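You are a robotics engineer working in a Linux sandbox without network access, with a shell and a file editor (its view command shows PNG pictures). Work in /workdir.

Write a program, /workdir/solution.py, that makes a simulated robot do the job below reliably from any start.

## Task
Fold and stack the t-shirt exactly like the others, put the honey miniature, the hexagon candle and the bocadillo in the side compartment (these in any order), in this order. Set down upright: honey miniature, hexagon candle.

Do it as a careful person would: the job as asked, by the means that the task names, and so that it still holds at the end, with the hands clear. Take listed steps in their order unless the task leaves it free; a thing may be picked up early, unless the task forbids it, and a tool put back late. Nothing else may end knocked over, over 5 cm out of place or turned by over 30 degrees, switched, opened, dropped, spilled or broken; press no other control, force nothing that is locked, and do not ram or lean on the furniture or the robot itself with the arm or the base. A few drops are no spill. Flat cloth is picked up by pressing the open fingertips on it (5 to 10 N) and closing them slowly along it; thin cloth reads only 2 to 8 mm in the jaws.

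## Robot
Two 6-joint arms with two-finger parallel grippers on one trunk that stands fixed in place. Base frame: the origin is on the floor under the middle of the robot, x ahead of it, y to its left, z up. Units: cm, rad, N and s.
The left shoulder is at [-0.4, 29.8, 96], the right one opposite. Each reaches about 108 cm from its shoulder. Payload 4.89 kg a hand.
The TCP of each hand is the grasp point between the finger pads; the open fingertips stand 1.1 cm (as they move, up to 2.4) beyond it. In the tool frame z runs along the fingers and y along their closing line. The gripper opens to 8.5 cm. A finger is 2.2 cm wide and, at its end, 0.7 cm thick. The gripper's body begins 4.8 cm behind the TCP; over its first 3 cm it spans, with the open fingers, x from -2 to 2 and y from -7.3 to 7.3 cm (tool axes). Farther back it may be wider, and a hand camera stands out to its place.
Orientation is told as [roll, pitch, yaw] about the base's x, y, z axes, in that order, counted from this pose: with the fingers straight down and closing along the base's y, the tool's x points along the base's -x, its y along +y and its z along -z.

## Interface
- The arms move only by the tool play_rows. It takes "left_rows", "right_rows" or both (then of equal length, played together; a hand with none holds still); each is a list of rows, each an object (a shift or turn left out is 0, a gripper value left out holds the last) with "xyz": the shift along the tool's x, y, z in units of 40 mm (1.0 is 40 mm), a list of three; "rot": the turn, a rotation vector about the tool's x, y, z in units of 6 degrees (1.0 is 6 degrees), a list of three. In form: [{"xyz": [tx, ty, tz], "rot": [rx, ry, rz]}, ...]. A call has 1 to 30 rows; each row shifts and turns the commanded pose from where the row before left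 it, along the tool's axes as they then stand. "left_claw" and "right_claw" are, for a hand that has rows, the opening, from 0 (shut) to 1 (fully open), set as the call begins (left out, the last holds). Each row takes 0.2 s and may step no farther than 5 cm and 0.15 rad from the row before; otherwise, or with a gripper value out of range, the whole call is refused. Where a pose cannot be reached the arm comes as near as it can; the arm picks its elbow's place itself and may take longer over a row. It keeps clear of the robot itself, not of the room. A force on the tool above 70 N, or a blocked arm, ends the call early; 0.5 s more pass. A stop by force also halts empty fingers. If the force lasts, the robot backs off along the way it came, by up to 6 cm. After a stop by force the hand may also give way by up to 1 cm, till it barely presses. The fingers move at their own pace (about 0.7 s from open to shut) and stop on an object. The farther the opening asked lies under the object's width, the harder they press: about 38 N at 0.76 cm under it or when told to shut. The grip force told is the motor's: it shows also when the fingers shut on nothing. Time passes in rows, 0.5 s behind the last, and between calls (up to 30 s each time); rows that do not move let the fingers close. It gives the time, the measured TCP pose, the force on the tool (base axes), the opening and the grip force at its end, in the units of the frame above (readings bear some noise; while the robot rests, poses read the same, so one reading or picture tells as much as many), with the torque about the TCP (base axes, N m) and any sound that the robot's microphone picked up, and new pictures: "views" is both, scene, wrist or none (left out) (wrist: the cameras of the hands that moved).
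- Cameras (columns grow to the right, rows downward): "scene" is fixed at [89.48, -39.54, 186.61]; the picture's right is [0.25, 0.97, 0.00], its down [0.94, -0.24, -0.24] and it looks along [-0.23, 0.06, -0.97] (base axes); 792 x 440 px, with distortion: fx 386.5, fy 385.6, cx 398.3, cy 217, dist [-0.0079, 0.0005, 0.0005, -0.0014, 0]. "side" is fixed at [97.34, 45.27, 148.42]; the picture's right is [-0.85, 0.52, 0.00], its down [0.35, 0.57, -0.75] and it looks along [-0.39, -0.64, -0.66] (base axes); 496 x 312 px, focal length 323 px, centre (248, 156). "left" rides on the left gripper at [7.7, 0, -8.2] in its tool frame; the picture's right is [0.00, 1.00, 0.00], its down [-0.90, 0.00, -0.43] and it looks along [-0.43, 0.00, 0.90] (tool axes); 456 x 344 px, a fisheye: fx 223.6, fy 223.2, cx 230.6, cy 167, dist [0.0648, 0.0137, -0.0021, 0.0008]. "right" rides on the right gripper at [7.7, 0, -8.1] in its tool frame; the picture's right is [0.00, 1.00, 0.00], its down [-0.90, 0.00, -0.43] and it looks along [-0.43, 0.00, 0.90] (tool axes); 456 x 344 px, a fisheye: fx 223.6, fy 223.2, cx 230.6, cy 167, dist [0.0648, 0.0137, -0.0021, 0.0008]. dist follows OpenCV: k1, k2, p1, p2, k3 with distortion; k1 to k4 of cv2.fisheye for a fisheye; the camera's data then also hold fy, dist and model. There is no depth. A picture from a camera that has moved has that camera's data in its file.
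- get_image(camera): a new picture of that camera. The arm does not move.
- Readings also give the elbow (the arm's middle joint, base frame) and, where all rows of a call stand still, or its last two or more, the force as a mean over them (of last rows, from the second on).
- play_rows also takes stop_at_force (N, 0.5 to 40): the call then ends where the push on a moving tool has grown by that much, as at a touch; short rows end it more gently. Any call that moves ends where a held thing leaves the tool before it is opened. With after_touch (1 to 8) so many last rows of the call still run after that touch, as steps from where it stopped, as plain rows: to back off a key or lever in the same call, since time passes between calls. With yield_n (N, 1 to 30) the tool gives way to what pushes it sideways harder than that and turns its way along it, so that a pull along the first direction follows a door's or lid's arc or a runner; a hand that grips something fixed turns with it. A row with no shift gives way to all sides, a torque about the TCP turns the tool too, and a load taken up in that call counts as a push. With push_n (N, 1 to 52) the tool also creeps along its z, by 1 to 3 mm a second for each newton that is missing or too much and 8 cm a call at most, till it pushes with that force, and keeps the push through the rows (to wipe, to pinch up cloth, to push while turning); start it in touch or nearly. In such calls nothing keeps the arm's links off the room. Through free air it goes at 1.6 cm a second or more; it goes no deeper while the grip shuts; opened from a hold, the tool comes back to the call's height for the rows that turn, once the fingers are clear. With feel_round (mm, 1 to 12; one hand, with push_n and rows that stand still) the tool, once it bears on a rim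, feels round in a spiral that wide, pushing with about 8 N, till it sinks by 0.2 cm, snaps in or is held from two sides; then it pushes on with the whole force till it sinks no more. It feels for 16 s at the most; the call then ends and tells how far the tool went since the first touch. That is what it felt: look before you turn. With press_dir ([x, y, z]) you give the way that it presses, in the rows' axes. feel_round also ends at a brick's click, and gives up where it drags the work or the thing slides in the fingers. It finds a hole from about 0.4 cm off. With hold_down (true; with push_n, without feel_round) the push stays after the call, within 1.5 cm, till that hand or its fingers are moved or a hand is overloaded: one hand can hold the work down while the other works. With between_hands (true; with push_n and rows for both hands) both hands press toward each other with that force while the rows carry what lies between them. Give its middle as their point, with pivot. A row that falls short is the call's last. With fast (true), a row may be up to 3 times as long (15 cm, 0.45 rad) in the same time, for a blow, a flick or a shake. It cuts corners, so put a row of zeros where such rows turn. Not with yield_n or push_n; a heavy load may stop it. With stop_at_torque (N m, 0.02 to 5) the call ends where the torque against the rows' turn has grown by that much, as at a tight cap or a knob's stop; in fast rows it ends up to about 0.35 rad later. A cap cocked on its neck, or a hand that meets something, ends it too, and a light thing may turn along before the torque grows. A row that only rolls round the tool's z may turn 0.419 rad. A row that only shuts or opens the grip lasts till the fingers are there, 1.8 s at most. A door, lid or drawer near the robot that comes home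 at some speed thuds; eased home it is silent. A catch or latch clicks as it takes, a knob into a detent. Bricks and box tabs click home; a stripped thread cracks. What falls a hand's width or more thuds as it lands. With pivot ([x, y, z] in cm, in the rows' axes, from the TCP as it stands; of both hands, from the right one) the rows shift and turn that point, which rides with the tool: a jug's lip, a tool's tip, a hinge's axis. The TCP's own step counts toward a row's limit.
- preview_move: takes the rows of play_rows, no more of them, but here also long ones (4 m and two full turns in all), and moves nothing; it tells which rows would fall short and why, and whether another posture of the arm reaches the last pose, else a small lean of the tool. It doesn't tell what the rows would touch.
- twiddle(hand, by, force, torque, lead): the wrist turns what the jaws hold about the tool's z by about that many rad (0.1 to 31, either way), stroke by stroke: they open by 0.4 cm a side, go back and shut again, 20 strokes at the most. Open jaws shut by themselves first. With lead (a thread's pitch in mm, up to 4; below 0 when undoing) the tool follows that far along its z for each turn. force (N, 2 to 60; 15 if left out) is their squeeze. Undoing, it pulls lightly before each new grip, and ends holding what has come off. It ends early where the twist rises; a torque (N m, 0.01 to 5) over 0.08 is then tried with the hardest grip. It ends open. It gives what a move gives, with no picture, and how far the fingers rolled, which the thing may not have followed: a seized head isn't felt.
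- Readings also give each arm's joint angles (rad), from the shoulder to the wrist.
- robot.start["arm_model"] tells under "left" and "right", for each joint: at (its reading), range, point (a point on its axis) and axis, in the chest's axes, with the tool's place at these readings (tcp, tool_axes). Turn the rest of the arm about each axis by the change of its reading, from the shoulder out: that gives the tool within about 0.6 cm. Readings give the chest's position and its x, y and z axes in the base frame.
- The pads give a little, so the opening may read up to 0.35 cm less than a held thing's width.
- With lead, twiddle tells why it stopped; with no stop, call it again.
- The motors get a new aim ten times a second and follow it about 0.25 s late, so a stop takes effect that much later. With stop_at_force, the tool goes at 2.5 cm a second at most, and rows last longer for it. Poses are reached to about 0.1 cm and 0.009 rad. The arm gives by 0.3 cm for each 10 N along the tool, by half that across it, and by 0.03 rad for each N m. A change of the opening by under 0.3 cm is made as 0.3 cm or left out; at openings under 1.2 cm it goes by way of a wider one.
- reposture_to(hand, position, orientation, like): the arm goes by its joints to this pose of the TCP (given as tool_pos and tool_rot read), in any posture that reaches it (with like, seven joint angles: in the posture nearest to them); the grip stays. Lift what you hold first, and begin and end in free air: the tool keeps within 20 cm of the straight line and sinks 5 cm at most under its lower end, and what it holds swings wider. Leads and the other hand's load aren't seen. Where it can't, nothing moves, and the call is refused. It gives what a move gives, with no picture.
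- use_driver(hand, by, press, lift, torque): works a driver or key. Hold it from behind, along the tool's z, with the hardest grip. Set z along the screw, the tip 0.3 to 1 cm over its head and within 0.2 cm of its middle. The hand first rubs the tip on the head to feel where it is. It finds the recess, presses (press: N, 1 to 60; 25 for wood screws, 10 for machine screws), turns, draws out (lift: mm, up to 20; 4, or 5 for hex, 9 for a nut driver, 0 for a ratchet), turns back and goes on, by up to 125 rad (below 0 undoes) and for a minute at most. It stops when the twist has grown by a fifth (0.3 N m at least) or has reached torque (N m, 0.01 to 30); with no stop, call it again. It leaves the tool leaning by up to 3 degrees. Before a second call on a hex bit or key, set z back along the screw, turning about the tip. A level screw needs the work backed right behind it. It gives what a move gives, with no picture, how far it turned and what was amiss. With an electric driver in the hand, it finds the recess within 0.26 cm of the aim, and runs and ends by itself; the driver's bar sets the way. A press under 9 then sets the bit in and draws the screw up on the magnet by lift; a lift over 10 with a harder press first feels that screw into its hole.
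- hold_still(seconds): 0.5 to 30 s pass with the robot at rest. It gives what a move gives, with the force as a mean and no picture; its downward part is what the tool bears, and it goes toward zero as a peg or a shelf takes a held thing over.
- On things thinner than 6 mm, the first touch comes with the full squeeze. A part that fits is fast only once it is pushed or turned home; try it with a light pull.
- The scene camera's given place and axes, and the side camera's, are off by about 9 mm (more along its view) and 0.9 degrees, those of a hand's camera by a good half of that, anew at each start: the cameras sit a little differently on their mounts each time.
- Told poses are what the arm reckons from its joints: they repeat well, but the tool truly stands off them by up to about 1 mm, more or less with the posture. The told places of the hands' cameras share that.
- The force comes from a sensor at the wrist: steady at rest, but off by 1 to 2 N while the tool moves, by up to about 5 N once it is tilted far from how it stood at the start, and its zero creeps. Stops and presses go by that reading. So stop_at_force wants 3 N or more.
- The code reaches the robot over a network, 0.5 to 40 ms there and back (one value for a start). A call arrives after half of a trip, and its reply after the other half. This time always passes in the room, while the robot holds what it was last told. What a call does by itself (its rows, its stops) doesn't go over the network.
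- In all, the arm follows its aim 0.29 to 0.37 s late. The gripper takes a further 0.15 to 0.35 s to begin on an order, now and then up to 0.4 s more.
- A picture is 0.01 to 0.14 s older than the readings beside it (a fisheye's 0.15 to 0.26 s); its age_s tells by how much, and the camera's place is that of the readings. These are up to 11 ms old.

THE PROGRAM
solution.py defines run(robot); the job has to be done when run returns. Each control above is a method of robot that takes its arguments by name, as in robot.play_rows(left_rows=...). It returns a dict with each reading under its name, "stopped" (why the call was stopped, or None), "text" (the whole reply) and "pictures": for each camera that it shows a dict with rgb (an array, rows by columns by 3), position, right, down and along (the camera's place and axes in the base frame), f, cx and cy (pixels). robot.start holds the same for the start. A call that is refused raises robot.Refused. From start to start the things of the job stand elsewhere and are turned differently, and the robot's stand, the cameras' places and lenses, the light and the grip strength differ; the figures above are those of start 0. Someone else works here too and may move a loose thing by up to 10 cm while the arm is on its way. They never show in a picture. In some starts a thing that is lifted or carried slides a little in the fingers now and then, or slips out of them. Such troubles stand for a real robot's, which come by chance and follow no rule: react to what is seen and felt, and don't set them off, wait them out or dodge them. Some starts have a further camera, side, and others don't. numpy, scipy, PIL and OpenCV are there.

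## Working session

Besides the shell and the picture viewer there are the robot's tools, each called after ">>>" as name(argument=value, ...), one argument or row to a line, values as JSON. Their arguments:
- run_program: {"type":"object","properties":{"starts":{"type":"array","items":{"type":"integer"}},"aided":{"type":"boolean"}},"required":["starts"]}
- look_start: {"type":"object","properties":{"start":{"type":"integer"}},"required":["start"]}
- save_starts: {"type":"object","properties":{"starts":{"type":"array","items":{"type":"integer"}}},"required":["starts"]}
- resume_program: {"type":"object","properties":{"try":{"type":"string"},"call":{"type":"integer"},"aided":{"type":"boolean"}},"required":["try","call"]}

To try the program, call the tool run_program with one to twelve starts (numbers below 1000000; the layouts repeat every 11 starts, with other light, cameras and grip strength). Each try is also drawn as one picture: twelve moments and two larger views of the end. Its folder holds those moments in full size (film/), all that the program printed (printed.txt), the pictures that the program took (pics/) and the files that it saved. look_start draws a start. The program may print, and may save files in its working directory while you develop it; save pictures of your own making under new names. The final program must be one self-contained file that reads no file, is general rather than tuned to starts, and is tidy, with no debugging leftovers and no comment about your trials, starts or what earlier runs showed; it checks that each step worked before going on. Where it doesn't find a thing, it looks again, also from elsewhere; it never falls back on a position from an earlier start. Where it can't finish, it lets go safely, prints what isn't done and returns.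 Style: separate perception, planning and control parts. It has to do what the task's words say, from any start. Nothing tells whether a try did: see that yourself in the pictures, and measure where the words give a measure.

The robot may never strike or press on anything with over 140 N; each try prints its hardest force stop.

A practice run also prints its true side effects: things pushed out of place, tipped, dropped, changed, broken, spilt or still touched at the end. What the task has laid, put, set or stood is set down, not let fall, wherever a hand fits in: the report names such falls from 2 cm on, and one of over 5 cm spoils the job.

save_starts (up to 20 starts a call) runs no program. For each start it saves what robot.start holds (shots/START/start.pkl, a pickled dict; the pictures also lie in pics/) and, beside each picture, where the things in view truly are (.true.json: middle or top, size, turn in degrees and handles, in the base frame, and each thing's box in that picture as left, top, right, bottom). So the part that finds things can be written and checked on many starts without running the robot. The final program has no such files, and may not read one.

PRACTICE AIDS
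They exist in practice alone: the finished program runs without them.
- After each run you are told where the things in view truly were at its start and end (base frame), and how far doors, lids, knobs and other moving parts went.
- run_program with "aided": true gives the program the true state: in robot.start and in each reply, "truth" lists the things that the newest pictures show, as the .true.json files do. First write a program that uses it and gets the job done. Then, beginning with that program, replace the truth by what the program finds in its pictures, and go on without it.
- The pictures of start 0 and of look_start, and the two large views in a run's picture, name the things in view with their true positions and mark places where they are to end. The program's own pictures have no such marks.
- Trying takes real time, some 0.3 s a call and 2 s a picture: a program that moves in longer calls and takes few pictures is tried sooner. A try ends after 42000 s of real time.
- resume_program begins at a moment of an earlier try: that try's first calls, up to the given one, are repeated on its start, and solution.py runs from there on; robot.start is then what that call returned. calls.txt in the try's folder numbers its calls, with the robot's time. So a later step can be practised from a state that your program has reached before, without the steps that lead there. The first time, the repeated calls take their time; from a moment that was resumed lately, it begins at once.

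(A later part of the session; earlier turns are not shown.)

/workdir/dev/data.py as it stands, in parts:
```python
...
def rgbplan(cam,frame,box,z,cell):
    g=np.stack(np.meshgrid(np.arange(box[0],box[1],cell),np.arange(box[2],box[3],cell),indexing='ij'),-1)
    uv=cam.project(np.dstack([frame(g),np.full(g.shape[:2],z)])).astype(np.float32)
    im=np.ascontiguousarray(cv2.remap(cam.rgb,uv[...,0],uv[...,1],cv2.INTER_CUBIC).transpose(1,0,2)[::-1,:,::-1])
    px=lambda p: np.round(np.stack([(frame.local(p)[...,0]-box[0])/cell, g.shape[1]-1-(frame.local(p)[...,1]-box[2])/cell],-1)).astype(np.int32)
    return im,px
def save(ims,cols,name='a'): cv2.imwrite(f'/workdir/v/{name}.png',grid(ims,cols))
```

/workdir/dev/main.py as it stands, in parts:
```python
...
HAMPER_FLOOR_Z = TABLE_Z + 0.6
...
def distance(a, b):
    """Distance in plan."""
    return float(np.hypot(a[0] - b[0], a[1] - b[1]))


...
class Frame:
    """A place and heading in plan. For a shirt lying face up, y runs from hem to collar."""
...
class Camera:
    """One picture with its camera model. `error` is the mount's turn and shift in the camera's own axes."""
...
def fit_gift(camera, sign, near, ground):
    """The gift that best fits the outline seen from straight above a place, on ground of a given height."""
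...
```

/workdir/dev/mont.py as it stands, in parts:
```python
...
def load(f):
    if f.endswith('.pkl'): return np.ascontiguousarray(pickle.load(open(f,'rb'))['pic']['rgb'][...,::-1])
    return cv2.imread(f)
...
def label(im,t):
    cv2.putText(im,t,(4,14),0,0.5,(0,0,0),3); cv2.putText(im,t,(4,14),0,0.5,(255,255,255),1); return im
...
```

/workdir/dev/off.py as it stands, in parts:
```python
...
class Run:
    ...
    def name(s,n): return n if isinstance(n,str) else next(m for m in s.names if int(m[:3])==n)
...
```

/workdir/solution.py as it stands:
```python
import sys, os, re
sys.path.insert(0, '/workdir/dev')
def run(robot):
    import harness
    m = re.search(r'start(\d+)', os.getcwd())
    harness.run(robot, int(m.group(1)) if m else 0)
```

```bash
cd /workdir; python - <<'EOF'
import glob
open('/workdir/solution.py','w').write(''.join(open(f).read() for f in sorted(glob.glob('/workdir/dev/src_032/*.py'))))
EOF
cmp solution.py runs/032_start7700/solution.py && echo restored
for s in 2302 2310 2308 2306; do echo == $s; grep -h "TOPPLED\|fit_gift\|push_for\|top_head\|SETBACK\|touch\|!!\|> _slide\|< _stand\|grasp" runs/033_start$s/log.txt | sed 's/^#[0-9]* \[\([0-9]*\)s[^]]*\] */\1 /; s/ cpu.*//; s/ stopped in row.*; *//; s/L\[[^]]*\] F\[[^]]*\] w8.5[0-9]* //; s/the commanded pose.*one//' | cut -c1-130 | sed -n '/TOPPLED/,$p' | head -48; done
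```

```text
restored
== 2302
91 TOPPLED hexagon candle [11.18 -8.76] 18.824226930301286
100 fit_gift (falle [48.24  8.24] 1.24 0.615)
101 fit_gift (falle [48.41  8.41] 1.13 0.568)
103 fit_gift (falle [48.41  8.68] 1.21 0.612)
103 top_heading 4.38
124 fit_gift (hexag [47.75  6.75] 0.202 0.443)
126 fit_gift (hexag [48.45  6.88] 0.0722 0.421)
128 fit_gift (hexag [47.64  7.25] 0.217 0.468)
131 fit_gift (hexag [ 48.59 -35.03] 0.289 1.02)
140 grasp R[ 48.53 -35.01  79.03] F[ 0.4 -0.6  0. ] w3.63 g0.0/18.5
145 touch touch_downthe commanded pose now l R[44.08 -0.8  78.81] F[ 0.8 -0.1  0.8] w3.63
154 fit_gift (hexag [44.04 -0.89] -0.0578 0.96)
157 fit_gift (bocad [ 54.17 -40.56] -0.78 0.852)
166 grasp R[ 54.12 -40.59  77.96] F[ 0.5 -0.8  0.6] w3.4 g0.1/19.1
172 touch touch_downthe commanded pose now l R[46.44  2.56 78.25] F[ 0.1 -0.8  0. ] w3.4
181 fit_gift (bocad [46.42  2.54] 0.968 0.734)
== 2310
117 TOPPLED hexagon candle [13.79 -8.85] 29.447725045020846
126 fit_gift (falle [57.85 21.54] 1.16 0.539)
128 fit_gift (falle [58.27 22.37] 1.14 0.602)
130 fit_gift (falle [57.13 21.45] -0.491 0.516)
130 top_heading 1.14
153 fit_gift (falle [57.86 21.54] 1.14 0.473)
155 fit_gift (falle [57.84 21.54] 1.16 0.534)
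157 fit_gift (falle [57.81 21.59] 1.14 0.499)
157 top_heading 4.3
159 push_for_room -0.25
165 touch touch_downthe commanded pose now  R[57.25 20.47 77.21] F[ 0.1 -0.4  2.4] w6.04
167 grasp R[57.22 20.46 78.17] F[2.  0.6 0.7] w4.22 g0.0/29.1
176 touch touch_downthe commanded pose now l R[ 79.5  -19.97  78.9 ] F[ 2.2 -2.7  3. ] w4.22
178 < _stand_up [ 78.96 -18.79] R[ 81.27 -26.25  93.32] F[ 2.3 -3.1  1.5] w5.78
182 fit_gift (hexag [ 56.36 -27.69] -0.116 0.893)
191 grasp R[ 56.34 -27.79  79.07] F[ 0.2 -0.4  0.9] w3.65 g0.1/17.1
197 touch touch_downthe commanded pose now l R[59.16 22.28 79.37] F[-0.3 -0.1  1.7] w3.65
206 fit_gift (hexag [58.93 22.06] -0.274 0.856)
209 fit_gift (bocad [ 59.53 -34.96] -1.16 0.874)
219 grasp R[ 59.3  -34.99  77.84] F[-0.2  0.2  0.9] w3.38 g0.1/17.8
225 touch touch_downthe commanded pose now l R[53.46 16.38 77.61] F[0.3 0.2 1.2] w3.38
234 fit_gift (bocad [53.45 16.38] 0.78 0.749)
237 fit_gift (honey [ 79.21 -19.04] 0 0.846)
242 grasp R[ 79.23 -18.95  80.9 ] F[0.1 0.1 1.3] w3.99 g0.1/18.0
254 TOPPLED honey miniature [13.58  9.48] 34.35415427603323
262 fit_gift (falle [47.04  9.08] 1.36 0.569)
264 fit_gift (falle [47.21  9.08] 1.46 0.541)
266 fit_gift (falle [47.15  9.67] 1.43 0.536)
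266 top_heading 4.5
275 fit_gift (hexag [58.93 22.03] -0.274 0.835)
277 fit_gift (bocad [53.46 16.34] 0.794 0.751)
286 fit_gift (falle [47.13  9.24] 1.39 0.531)
288 fit_gift (falle [47.16  9.13] 1.39 0.547)
290 fit_gift (falle [47.08  9.04] 1.42 0.575)
290 top_heading 4.56
292 push_for_room 0.25
296 touch touch_downthe commanded pose now  R[46.88  7.88 80.13] F[ 0.9 -0.8  1.1] w6.0
296 < SETBACK _stand_up a finger came down on something R[46.88  7.88 80.13] F[ 0.9 -0.8  1.1] w6.0
305 fit_gift (hexag [58.92 22.07] -0.274 0.83)
307 fit_gift (bocad [53.45 16.35] 0.78 0.749)
315 fit_gift (falle [47.11  9.25] 1.39 0.54)
317 fit_gift (falle [47.2   9.16] 1.43 0.548)
319 fit_gift (falle [47.03  9.08] 1.42 0.546)
319 top_heading 4.57
322 push_for_room 0.25
325 touch touch_downthe commanded pose now  R[47.    7.9  80.11] F[-0.4  0.4  0.9] w5.97
325 < SETBACK _stand_up a finger came down on something R[47.    7.9  80.11] F[-0.4  0.4  0.9] w5.97
335 fit_gift (hexag [58.88 22.01] -0.202 0.792)
== 2308
147 TOPPLED hexagon candle [13.92  0.61] 26.564923355220667
155 fit_gift (falle [46.15 10.63] 1.07 0.942)
157 fit_gift (falle [46.24 10.49] 1.08 0.949)
159 fit_gift (falle [46.07 10.65] 1.07 0.943)
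159 top_heading 4.22
168 fit_gift (bocad [54.72 16.8 ] 0.766 0.632)
170 fit_gift (bocad [54.83 16.83] 0.78 0.679)
172 fit_gift (bocad [54.53 17.11] 0.794 0.588)
181 fit_gift (falle [46.15 10.64] 1.05 0.937)
183 fit_gift (falle [46.23 10.53] 1.07 0.955)
185 fit_gift (falle [46.04 10.64] 1.05 1)
185 top_heading 4.2
187 push_for_room -1.25
196 touch touch_downthe commanded pose now  R[46.41  9.01 77.39] F[-0.7  0.9  1. ] w6.02
198 grasp R[46.41  8.96 78.34] F[0.4 1.  1.1] w4.19 g0.0/20.5
207 touch touch_downthe commanded pose now  R[ 76.45 -25.05  78.44] F[-0.6  1.6 -0.4] w4.19
210 < _stand_up [ 76.08 -23.68] R[ 77.99 -31.48  92.85] F[-0.6  1.4 -1.2] w5.7
213 fit_gift (honey [ 59.57 -39.08] 0 0.935)
217 grasp R[ 59.54 -39.17  80.83] F[0.7 0.7 0.6] w4.19 g0.0/18.1
229 TOPPLED honey miniature [11.37 -0.79] 23.900131649769914
237 fit_gift (falle [45.28 10.48] 0.968 0.53)
239 fit_gift (falle [45.56 11.65] -0.563 0.475)
241 fit_gift (falle [45.7  11.03] 0.982 0.529)
241 top_heading 0.968
249 fit_gift (bocad [54.73 16.75] 0.766 0.614)
251 fit_gift (bocad [54.84 16.83] 0.809 0.652)
253 fit_gift (bocad [54.92 16.72] 0.722 0.584)
261 fit_gift (hexag [ 76.13 -23.79] 0.26 0.979)
270 grasp R[ 76.06 -23.73  78.25] F[ 1.2  0.1 -0.1] w3.65 g0.1/18.0
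278 touch touch_downthe commanded pose now l R[49.75 12.56 78.86] F[0.7 0.9 1. ] w3.65
287 fit_gift (hexag [49.91 12.55] -0.274 0.826)
289 fit_gift (honey [49.44 12.07] 0 0.604)
291 fit_gift (falle [44.6  10.26] 0.91 0.497)
293 fit_gift (falle [44.6  10.37] 0.924 0.531)
293 > _slide
301 touch touch_downthe commanded pose now li L[42.52 12.16 81.51] F[-0.1  0.5  0.6] w2.82 R[ 34.97 -61.9  114.57] F[0.4 1.2 0.4] 
306 > _slide
316 touch touch_downthe commanded pose now li L[42.81 12.57 81.49] F[0.  0.  1.8] w2.75 R[ 34.97 -61.91 114.57] F[ 0.2  1.3 -0.1] 
321 > _slide
331 touch touch_downthe commanded pose now li L[42.77 12.55 81.47] F[-0.6  0.1  2.4] w2.75 R[ 34.97 -61.91 114.57] F[ 0.9  0.9 -0.
336 > _slide
345 touch touch_downthe commanded pose now li L[42.78 12.56 81.48] F[-0.3  0.   1.4] w2.75 R[ 34.97 -61.91 114.57] F[ 1.2  0.3 -0.
== 2306
115 TOPPLED honey miniature [10.81 -9.52] 182.097932319257
121 fit_gift (honey [67.76 16.19] 0 0.794)
124 fit_gift (hexag [ 48.18 -35.79] 0.274 0.932)
129 grasp R[ 48.16 -35.78  80.15] F[ 0.3 -0.3  0.9] w3.64 g0.1/19.7
140 TOPPLED hexagon candle [14.59  1.39] 182.26208478025166
147 fit_gift (falle [55.88 15.26] 0.404 0.506)
149 fit_gift (hexag [56.13 14.56] 0.419 0.538)
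151 fit_gift (falle [55.88 14.92] 0.448 0.505)
154 fit_gift (bocad [ 53.77 -41.41] -0.794 0.941)
163 grasp R[ 53.77 -41.35  77.93] F[-0.3 -0.6  0.7] w3.39 g0.1/20.1
169 touch touch_downthe commanded pose now l R[51.66 10.73 78.13] F[ 0.2 -0.2  0.7] w3.39
178 fit_gift (bocad [51.68 10.8 ] 0.404 0.842)
178 > _slide
188 touch touch_downthe commanded pose now li L[54.27 16.81 82.42] F[-2.1 -0.3  3.9] w2.83 R[ 35.18 -62.08 114.55] F[ 0.1 -0.3 -0.
192 > _slide
201 touch touch_downthe commanded pose now li L[54.24 16.88 82.49] F[-0.3 -0.3  5.1] w2.8 R[ 35.18 -62.07 114.56] F[ 0.1 -0.1  0.5
206 > _slide
215 touch touch_downthe commanded pose now li L[54.23 16.8  82.41] F[-1.5  0.3  2.7] w2.83 R[ 35.17 -62.07 114.56] F[-0.1 -0.6  0.
220 > _slide
228 touch touch_downthe commanded pose now li L[54.25 16.8  82.46] F[-1.6 -0.4  4.6] w2.88 R[ 35.17 -62.08 114.55] F[-0.3 -0.8  0.
```

```bash
cd /workdir/dev; cat > t93.py <<'EOF'
"""close looks at gifts that lie (truth) in a run: pictures + fits"""
from main import *; from data import *
import sys
def cases(runs):
    for d in sorted(sum((glob.glob(f'/workdir/runs/{r}*') for r in runs),[])):
        for f in sorted(glob.glob(d+'/[0-9]*.pkl')):
            if not any(k in f for k in ('inspect','hon93','hex93')): continue
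            x=pickle.load(open(f,'rb'))
            if not x['truth']: continue
            c=Camera(x['pic'],x['error'])
            ts=[t for t in x['truth'] if t['name'] in ('honey miniature','hexagon candle')]
            if not ts: continue
            t=min(ts,key=lambda t:distance(t['centre'],c.position))
            b=[u for u in x['truth'] if u['name']=='bocadillo' and distance(u['centre'],c.position)<distance(t['centre'],c.position)-2]
            if distance(t['centre'],c.position)<9 and not b: yield f,x,c,t
if __name__=='__main__':
    ims=[];seen=set()
    for f,x,c,t in cases(['033']):
        z=t['centre'][2]; lying=z<(77.5 if t['name'][1]=='o' else 77.15) and not (abs(z-77.35)<.06 and t['name'][1]=='o')and not (abs(z-77.0)<.06 and t['name'][1]=='e' and 0)
        key=(f.split('/')[3],t['name'],tuple(np.round(np.array(t['centre'][:2])/1.5)))
        if not lying or key in seen: continue
        seen.add(key); g=fit_gift(c,1,np.array(t['centre'][:2]),HAMPER_FLOOR_Z)
        F=Frame(t['centre'],Frame(*x['pile']).angle); im,px=rgbplan(c,F,(-6,6,-6,6),77.6,.075)
        cv2.polylines(im,[px(Frame(g.place,g.angle)(g.kind.outline))],True,(255,0,0)); ims.append(label(im,f"{key[0][-2:]}{t['name'][:3]} {z} {g.kind.name[:2]}{g.score:.2f}"))
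    print(t); save(ims,8)
EOF
python t93.py
```

```text
{'name': 'honey miniature', 'centre': [52.7, 12.7, 77.9], 'size': [4.2, 4.2, 5.7], 'yaw': -77.0, 'tilt': 0, 'foot_top_z': [75.1, 80.8]}
```

View /workdir/v/a.png

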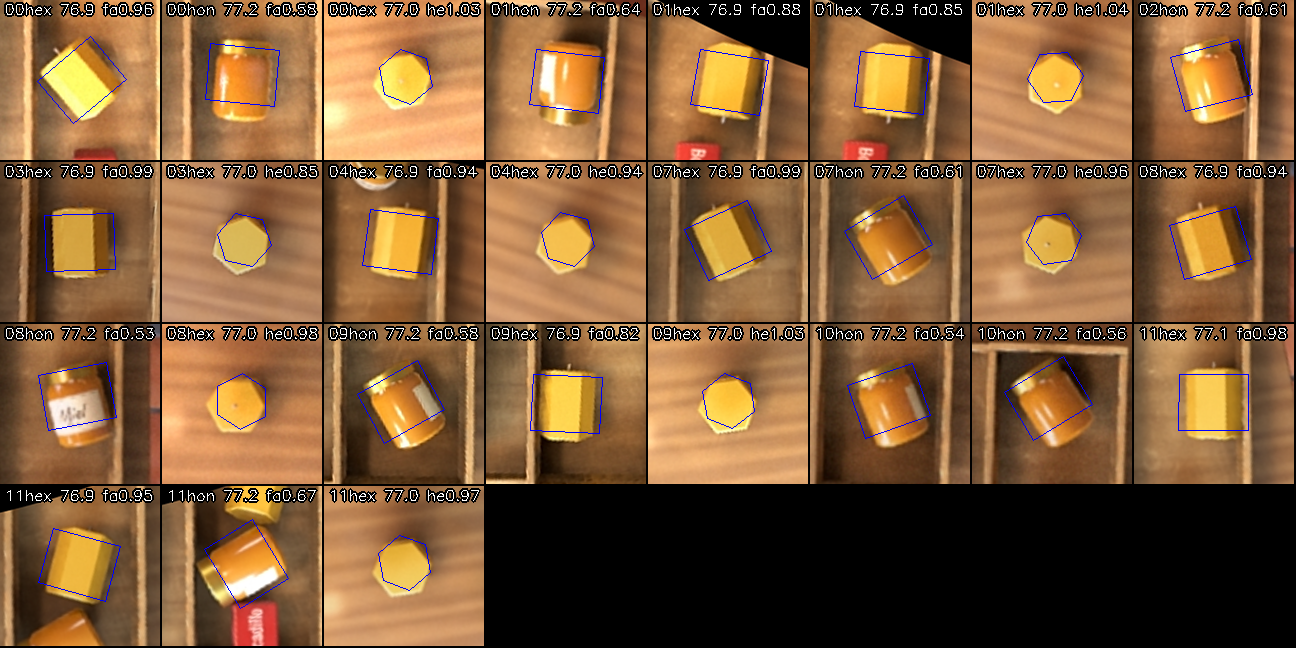

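```bash
cd /workdir/dev; ls; wc -l src/*; cat src/55_gift_eyes.py
```

```text
__pycache__
build.py
cal13.pkl
crop.py
ctl.py
data.py
dry.py
dryall.sh
e.py
e1.py
e2.py
e25.py
e25b.py
e25c.py
e25d.py
e26.py
e27.py
e28.py
e29.py
e3.py
ends.py
exp.py
exp10.py
exp11.py
exp12.py
exp5.py
exp8.py
exp9.py
fake.py
folds.py
fp14.pkl
geo.py
hang.py
hangs.pkl
harness.py
kin.py
lay.py
layouts.pkl
lefts.py
main.py
mont.py
mot.py
moved.py
off.py
raw.py
rep.py
rs.py
sheet.py
site2.py
site3.py
site_.py
snag.py
solution_025.py
src
src_015
src_017
src_018
src_021
src_024
src_025
src_026
src_027
src_031
src_032
stub.py
sub.py
t1.py
t10.py
t11.py
t12.py
t13.py
t14.py
t15.py
t16.py
t17.py
t18.py
t19.py
t2.py
t20.py
t21.py
t22.py
t23.py
t24.py
t25.py
t26.py
t27.py
t28.py
t29.py
t3.py
t30.py
t31.py
t32.py
t33.py
t34.py
t35.py
t36.py
t37.py
t38.py
t39.py
t4.py
t40.py
t41.py
t42.py
t43.py
t44.py
t45.py
t46.py
t47.py
t48.py
t49.py
t5.py
t50.py
t51.py
t52.py
t53.py
t54.py
t55.py
t6.py
t60.py
t61.py
t62.py
t63.py
t64.py
t65.py
t66.py
t67.py
t68.py
t69.py
t7.py
t70.py
t71.py
t72.py
t73.py
t74.py
t75.py
t76.py
t77.py
t78.py
t79.py
t8.py
t80.py
t81.py
t82.py
t83.py
t84.py
t85.py
t86.py
t87.py
t88.py
t89.py
t9.py
t90.py
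t91.py
t92.py
t93.py
trk.py
tweak.py
variant.txt
world13.pkl
world17.pkl
   91 src/10_head.py
  125 src/20_geometry.py
   95 src/30_camera.py
  149 src/40_layout.py
  101 src/50_shirt_eyes.py
   70 src/55_gift_eyes.py
  335 src/60_planning.py
  154 src/70_control.py
  192 src/80_scene.py
  315 src/85_shirt.py
  187 src/90_gifts.py
 1814 total
def glints(view):
    """Where a view is nearly white, as the label and the highlights on the side of the jar are."""
    return (view.brightness > 5.3) & (view.warmth < 0.6)


def gift_sightings(camera, sign):
    """Places of small yellow (sign +1) or red (-1) patches that stand out against wood or slate."""
    z = TABLE_Z + 4 + sign
    extent = 0.85 * (camera.position[2] - z)
    view = PlanView(camera, Frame(camera.position, np.pi / 2), (-extent, extent, -extent, extent), z, 0.25)
    mask = view.yellowness > 0.3 if sign > 0 else view.yellowness < -0.15
    mask = view.closed(mask | glints(view) & (view.signed_distance(mask) < 1.3), 0.5)
    return [view.frame(view.grid[blob].mean(0))
            for blob in view.blobs(view.opened(ndimage.binary_fill_holes(mask), 0.9), 5)
            if blob.sum() * view.cell ** 2 < 45
            and np.median(view.yellowness[np.abs(view.signed_distance(blob) - 1.1) < 0.4]) > -0.12]


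def spot_gifts(cameras, table, pile):
    """Rough places of the gifts. Each must show in two pictures, since the lamp's glare hides some and feigns others."""
    spots = []
    for sign in (1, -1):
        groups = []
        for place in (place for camera in cameras for place in gift_sightings(camera, sign)):
            if outside(table, place) < -1 and outside(pile(PILE_BOX), place) > 2.5:
                group = next((group for group in groups if distance(np.mean(group, 0), place) < 2.8), None)
                if group is None:
                    groups.append([place])
                else:
                    group.append(place)
        spots += [Spot(sign, np.mean(group, 0)) for group in sorted(groups, key=len, reverse=True) if len(group) > 1]
    return spots


def fit_gift(camera, sign, near, ground):
    """The gift that best fits the outline seen from straight above a place, on ground of a given height."""
    fits = []
    for kind in GIFT_KINDS + (FALLEN,):
        if kind.sign != sign:
            continue
        view = PlanView(camera, Frame(near, np.pi / 2), (-8, 8, -8, 8), ground + kind.height, 0.1)
        colour = np.clip(sign * (view.yellowness - 0.12), 0, 0.4)
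        if kind is FALLEN:
            colour = np.maximum(colour, 0.3 * glints(view))
        points, normals = along_outline(kind.outline, 0.3)

        def cost(placements):
            inner, outer = (view.sample(colour, placed(points + normals * d, placements)) for d in (-0.22, 0.22))
            return -(inner - outer).mean(1) / 0.4

        best, score = best_placement(cost, (0, 0, 0), (3, 3, kind.symmetry / 2), (0.25, 0.25, 0.13))
        fits.append(Gift(kind, view.frame(best[:2]), best[2], kind.favour - score))
    return max(fits, key=lambda gift: gift.score)


def top_heading(cameras, gift, ground):
    """Which way the top of a fallen gift points: a lid is greener than honey, and a wick is a thin pale or dark line."""
    evidence = 0.0
    for camera, end in product(cameras, (1, -1)):
        view = PlanView(camera, Frame(gift.place, gift.angle), (-2, 2.01, -4, 4.01), ground + 2.0, 0.1)
        across, along = np.moveaxis(view.grid, -1, 0)
        blue = ndimage.uniform_filter1d(view.brightness - view.warmth - view.greenness / 2, 4, 1)
        against_sides = np.array([blue - np.roll(blue, cells, 0) for cells in (4, -4)])
        line = np.maximum(against_sides.min(0), -against_sides.max(0))
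        wick = line[(np.abs(across) < 0.45) & (np.abs(end * along - 3.0) < 0.35)].max()
        lid = view.greenness[(np.abs(across) < 1.3) & (np.abs(end * along - 2.2) < 0.35)].mean()
        evidence += end * (wick + 6 * lid)
    return gift.angle + np.pi * (evidence < 0)
```

```bash
cd /workdir/dev; cat src/90_gifts.py; cat t93.py
```

```text
class GiftPacker:
    """Carries the gifts into the side compartment, upright and no higher than its rim demands."""

    TRIES = 16
    SLOTS = np.linspace(-8.3, 8.3, 9)       # along the compartment
    ROOM = 7.3                              # wished for between gifts

    def __init__(self, arms, scene):
        self.arms, self.scene = arms, scene
        self.packed = []            # gifts that stand in the compartment, with their places in the hamper's frame
        self.troubles = []          # places at which a gift has given trouble

    def missing(self):
        names = [gift.kind.name for gift in self.packed]
        return [kind.name for kind in GIFT_KINDS if kind.name not in names] if len(names) < len(GIFT_KINDS) else []

    def slots(self):
        return self.scene.hamper([(COMPARTMENT_X, y) for y in self.SLOTS])

    def taken(self):
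        return [self.scene.hamper(gift.place) for gift in self.packed]

    def pack(self):
        scene = self.scene
        hand = scene.nearest_hand(scene.gift_places + list(self.slots()))
        scene.park(OTHER[hand])
        unsure = True
        for _ in range(self.TRIES):
            if unsure or not scene.gifts:
                self._take_stock(hand)
            if not scene.gifts:
                return
            try:
                self._pack_one(hand)
                unsure = False
            except Setback as setback:
                print("Setback with a gift:", setback)
                self.arms.let_go([hand], min(self.arms.width(hand) + 1.5, OPEN), 0, 12)
                unsure = True
            if not self.missing():
                return

    def _take_stock(self, hand):
        """Look afresh at the hamper and the gifts in it, and look for the others."""
        scene = self.scene
        scene.find_hamper(hand)
        seen = [self._inspect(hand, gift.kind.sign, place) for gift, place in zip(self.packed, self.taken())]
        self.packed = []
        for gift in seen:
            self._count_in(gift)
        scene.find_gifts(hand, len(GIFT_KINDS) - len(self.packed), self.taken())

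    def _count_in(self, gift):
        """Count a gift as packed if it stands in the compartment, and tell whether it does."""
        if gift is None or gift.kind is FALLEN:
            return False
        x, y = place = self.scene.hamper.local(gift.place)
        inside = abs(x - COMPARTMENT_X) < 3 and abs(y) < HAMPER_SIZE[1] / 2 - 2.2
        if inside:
            self.packed.append(gift._replace(place=place))
        return inside

    def _pack_one(self, hand):
        scene = self.scene

        def neighbours(spot):
            return self.taken() + [other.place for other in scene.gifts if other is not spot]

        def slot_for(spot):
            return max(self.slots(), key=lambda slot: (min([self.ROOM] + [distance(slot, place) for place in neighbours(spot)]),
                                                       distance(slot, np.mean(scene.gift_places, 0))))

        def effort(spot):
            troubles = sum(distance(spot.place, place) < 4 for place in self.troubles)
            return troubles, low_route(spot.place, slot_for(spot), neighbours(spot), scene.pile)[1]

        spot = min(scene.gifts, key=effort)
        self.troubles.append(spot.place)
        gift = self._inspect(hand, spot.sign, spot.place)
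        if gift is None:
            raise Setback("it is not where it was seen")
        if gift.kind is FALLEN:
            stood = Spot(spot.sign, self._stand_up(hand, gift, neighbours(spot)))
            scene.gifts = [stood if other is spot else other for other in scene.gifts]
            return
        if not self._count_in(gift):
            slot = slot_for(spot)
            self._carry(hand, gift, slot, neighbours(spot))
            scene.find_hamper(hand)
            if not self._count_in(self._inspect(hand, spot.sign, slot)):
                raise Setback("it does not stand in the compartment")
        self.troubles.pop()
        scene.gifts = [other for other in scene.gifts if other is not spot]

    def _inspect(self, hand, sign, place):
        """The gift at a place, from as many close looks as it takes to be sure; or None."""
        cameras, fits, ground = [], [], self.scene.ground(place)
        for back, side in ((3, 0), (-2, 4), (-1, -4)):
            cameras.append(self.scene.look(hand, place, 93, 0, back, side))
            fits.append(fit_gift(cameras[-1], sign, place, ground))
            if fits[-1].score > 0.7 and fits[-1].kind is not FALLEN:
                break
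        best = max(fits, key=lambda gift: gift.score)
        if best.kind is FALLEN:
            best = best._replace(angle=top_heading(cameras, best, ground))
        return best if best.score > 0.45 else None

    def _carry(self, hand, gift, slot, neighbours):
        arms, scene, width = self.arms, self.scene, gift.kind.width
        over_foot = max(0.4, gift.kind.height - 3.4) - finger_retreat(width)
        final_yaw = natural_yaw(hand, slot, scene.hamper.angle, np.pi)
        yaw = gift_yaw(hand, gift, neighbours, final_yaw)
        grip = pose(gift.place, scene.ground(gift.place) + over_foot, yaw)
        arms.move(hand, grip + UP * 12, grip + UP * 6.5, pace=BRISK, jaws=width + 2.5)
        if arms.touch_down(hand, 6.5, 5) and arms.aim[hand][2] > grip[2] + 1:
            raise Setback("a finger came down on something")
        if not arms.grasp(hand, width):
            raise Setback("the jaws closed on nothing")
        over_foot += arms.aim[hand][2] - grip[2]
        via, _ = low_route(gift.place, slot, neighbours, scene.pile)
        z = RIM_Z + 1.1 + over_foot
        self._bear(hand, pose(gift.place, z, yaw), pose(via, z, final_yaw), pose(slot, z, final_yaw),
                   pose(slot, HAMPER_FLOOR_Z + 1.4 + over_foot, final_yaw))
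        arms.touch_down(hand, 2.4)
        arms.let_go([hand], arms.width(hand) + 1.5, 0, 12)

    def _bear(self, hand, *poses):
        self.arms.move(hand, *poses, pace=CARRYING)
        if self.arms.reading[hand + "_grip_force"] < 5:
            raise Setback("it slipped out")

    def _push_aside(self, hand, push):
        """Roll a fallen gift along between the open fingers, their tips just above the hamper's rim."""
        arms = self.arms
        if np.linalg.norm(push) > 0.3:
            if arms.touch_down(hand, arms.aim[hand][2] - RIM_Z - 0.1, 4):
                raise Setback("a finger came down on something")
            goal = arms.aim[hand] + shift(push)
            arms.attempt({hand: goal + shift(1.4 * unit(push))}, pace=FEELING, stop_at_force=8)
            arms.move(hand, goal)

    def _stand_up(self, hand, gift, neighbours):
        """Take a fallen gift with the fingers slanting toward its foot and swing it upright on bare table; gives its place."""
        arms, scene, slant = self.arms, self.scene, 0.35
        place = gift.place + 0.4 * heading(gift.angle)
        grip = pose(place, TABLE_Z - 0.6, natural_yaw(hand, place, gift.angle + np.pi), slant)
        stand = standing_pose(hand, place, slant - np.pi / 2, scene.table, scene.hamper, neighbours + scene.board)
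        arms.move(hand, grip + UP * 18, grip + UP * 7, pace=BRISK, jaws=FALLEN_JAWS)
        self._push_aside(hand, push_for_room(gift, scene.hamper, neighbours) * Frame(place, gift.angle).x)
        arms.touch_down(hand, arms.aim[hand][2] - grip[2], 4)
        over_ground = arms.aim[hand][2] - scene.ground(place)
        if over_ground > 1.6:
            raise Setback("a finger came down on something")
        arms.move(hand, arms.aim[hand] + UP * np.clip(1.4 - over_ground, 0.1, 0.9))
        if not arms.grasp(hand, gift.kind.width) or arms.width(hand) > 4.5:
            raise Setback("the jaws did not get it alone")
        place, z = arms.aim[hand][:2], RIM_Z + 2.8
        via, _ = low_route(place, stand[:2], neighbours, scene.pile)
        self._bear(hand, pose(place, z, grip[3], slant), pose(via, z, stand[3]), pose(stand, z, stand[3]), stand)
        arms.touch_down(hand, 4)
        arms.let_go([hand], arms.width(hand) + 1.5, 7, 12)
        return stand[:2] + heading(stand[3])


def run(robot):
    def worked(step):
        try:
            return step()
        except (Setback, robot.Refused) as trouble:
            print("Stopped:", trouble)
            return False

    arms = Arms(robot)
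    scene = Scene(robot, arms)
    mover, packer = HamperMover(arms, scene), GiftPacker(arms, scene)
    folded, at_home = False, True
    if worked(scene.survey):
        folder = ShirtFolder(arms, scene, mover)
        folded = worked(folder.fold)
        worked(folder.put_down)
        if folder.on_pile:
            worked(packer.pack)
        at_home = worked(mover.bring_home)
    worked(lambda: scene.park(*HANDS))
    undone = ["fold the t-shirt neatly onto its pile"] * (not folded) + ["bring the hamper back to its place"] * (not at_home)
    undone += [f"put the {name} in the side compartment" for name in packer.missing()]
    print("Not done: " + "; ".join(undone) if undone else "Done.")
"""close looks at gifts that lie (truth) in a run: pictures + fits"""
from main import *; from data import *
import sys
def cases(runs):
    for d in sorted(sum((glob.glob(f'/workdir/runs/{r}*') for r in runs),[])):
        for f in sorted(glob.glob(d+'/[0-9]*.pkl')):
            if not any(k in f for k in ('inspect','hon93','hex93')): continue
            x=pickle.load(open(f,'rb'))
            if not x['truth']: continue
            c=Camera(x['pic'],x['error'])
            ts=[t for t in x['truth'] if t['name'] in ('honey miniature','hexagon candle')]
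            if not ts: continue
            t=min(ts,key=lambda t:distance(t['centre'],c.position))
            b=[u for u in x['truth'] if u['name']=='bocadillo' and distance(u['centre'],c.position)<distance(t['centre'],c.position)-2]
            if distance(t['centre'],c.position)<9 and not b: yield f,x,c,t
if __name__=='__main__':
    ims=[];seen=set()
    for f,x,c,t in cases(['033']):
        z=t['centre'][2]; lying=z<(77.5 if t['name'][1]=='o' else 77.15) and not (abs(z-77.35)<.06 and t['name'][1]=='o')and not (abs(z-77.0)<.06 and t['name'][1]=='e' and 0)
        key=(f.split('/')[3],t['name'],tuple(np.round(np.array(t['centre'][:2])/1.5)))
        if not lying or key in seen: continue
        seen.add(key); g=fit_gift(c,1,np.array(t['centre'][:2]),HAMPER_FLOOR_Z)
        F=Frame(t['centre'],Frame(*x['pile']).angle); im,px=rgbplan(c,F,(-6,6,-6,6),77.6,.075)
        cv2.polylines(im,[px(Frame(g.place,g.angle)(g.kind.outline))],True,(255,0,0)); ims.append(label(im,f"{key[0][-2:]}{t['name'][:3]} {z} {g.kind.name[:2]}{g.score:.2f}"))
    print(t); save(ims,8)
```

```bash
cd /workdir/dev; cat folds.py; cat t91.py; python folds.py 032 7700 7701 7702 7703 7704 7705 7706 7707 7708 7709 7710 7711; python t91.py 032 7700 7701 7702 7703 7704 7705 7706 7707 7708 7709 7710 7711
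```

```text
"""final folds of a self-contained run: python folds.py run starts..."""
from off import *
import sys
ims=[]
for s in sys.argv[2:]:
    r=Run(sys.argv[1],s); found=[]
    for n in r.names[::-1]:
        c=r.cam(n)
        if n[4:] in HANDS and 116<c.position[2]<128:
            h,k=fit_hamper(c,[r.hamper],3,.1)
            if k>.045: found.append((n,c,h)); break
    if not found: print(s,'none'); continue
    n,c,h=found[0]; pile=h.moved(*r.hamper.local(r.pile.origin),wrap(r.pile.angle-r.hamper.angle)); top=r.logo[2]+.5
    view=PlanView(c,pile,(-16,16,-17,17),top+1.5,.1); b=view.blobs(view.opened(cloth_mask(view),.3),200)[0]; g=view.grid[b]
    lg=logo_point(c,pile(LOGO_AT),top+2.5)
    print(s,n,'x',np.array([g[:,0].min(),g[:,0].max()]),'y',np.array([g[:,1].min(),g[:,1].max()]),'size',np.ptp(g,axis=0),'logo',None if lg is None else pile.local(lg)-LOGO_AT)
    im,px=rgbplan(c,pile,(-15,15,-16,16),top+1.5,.095); cv2.polylines(im,[px(pile(PILE_BOX))],True,(255,0,0)); ims.append(label(im,str(s)))
save(ims,4)
from off import *
import sys
for s in sys.argv[2:]:
    r=Run(sys.argv[1],s); top=r.logo[2]+.5; p=r.pile; h=r.hamper
    cams=[(n,r.cam(n)) for n in r.names[28:] if n[4:] in HANDS]
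    first=next(i for i,(n,c) in enumerate(cams) if n[4:]=='left' and c.position[2]<125)
    n,c=cams[first]
    if c.position[2]>116:
        lg=logo_point(c,spot_pile([c]),r.logo[2]); p,m=fit_pile(c,lg)
    pairs=[(a,b) for a,b in zip(cams,cams[1:]) if a[0][4:]==b[0][4:]=='right' and 110<a[1].position[2]<120 and 110<b[1].position[2]<121 and int(a[0][:3])>130 and int(b[0][:3])-int(a[0][:3])==2 and distance(a[1].position,b[1].position)>14]
    a,b=pairs[0]
    print(s,a[0],b[0],judge_fold([a[1],b[1]],p,top))
7700 222_left x [-9.4 10.3] y [-12.1  11.3] size [19.7 23.4] logo [-0.39  1.04]
7701 561_left x [-9.7 10.8] y [-11.1  12.6] size [20.5 23.7] logo [-1.14  2.2 ]
7702 226_left x [-7.1 12.4] y [-11.3  11.7] size [19.5 23. ] logo [1.55 1.29]
7703 198_right x [-8.9  9.8] y [-12.5  11.2] size [18.7 23.7] logo [-0.26  0.87]
7704 261_right x [-9.9  9.4] y [-12.3  11.9] size [19.3 24.2] logo [-0.75  0.96]
7705 194_right x [-9.9  9.8] y [-12.4  11.5] size [19.7 23.9] logo [-0.38  0.85]
7706 200_right x [-9.2  9.6] y [-11.7  11.6] size [18.8 23.3] logo [-0.8   1.18]
7707 251_left x [-9.6 10.7] y [-11.3  12. ] size [20.3 23.3] logo [-0.58  1.6 ]
7708 199_right x [-9.7  9.8] y [-11.4  12. ] size [19.5 23.4] logo [-0.49  1.2 ]
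7709 222_left x [-9.4 11. ] y [-10.9  11.9] size [20.4 22.8] logo [0.24 1.88]
7710 222_left x [-9.2 10.5] y [-11.7  12.6] size [19.7 24.3] logo [-0.63  1.34]
7711 222_left x [-9.5 10.6] y [-11.6  10.7] size [20.1 22.3] logo [-0.15  0.71]
7700 153_right 155_right [0.2  0.15 1.55 0.63]
7701 183_right 185_right [1.95 3.4  1.02 1.19]Traceback (most recent call last):
  File "/workdir/dev/t91.py", line 11, in <module>
    a,b=pairs[0]
        ~~~~~^^^
IndexError: list index out of range
```

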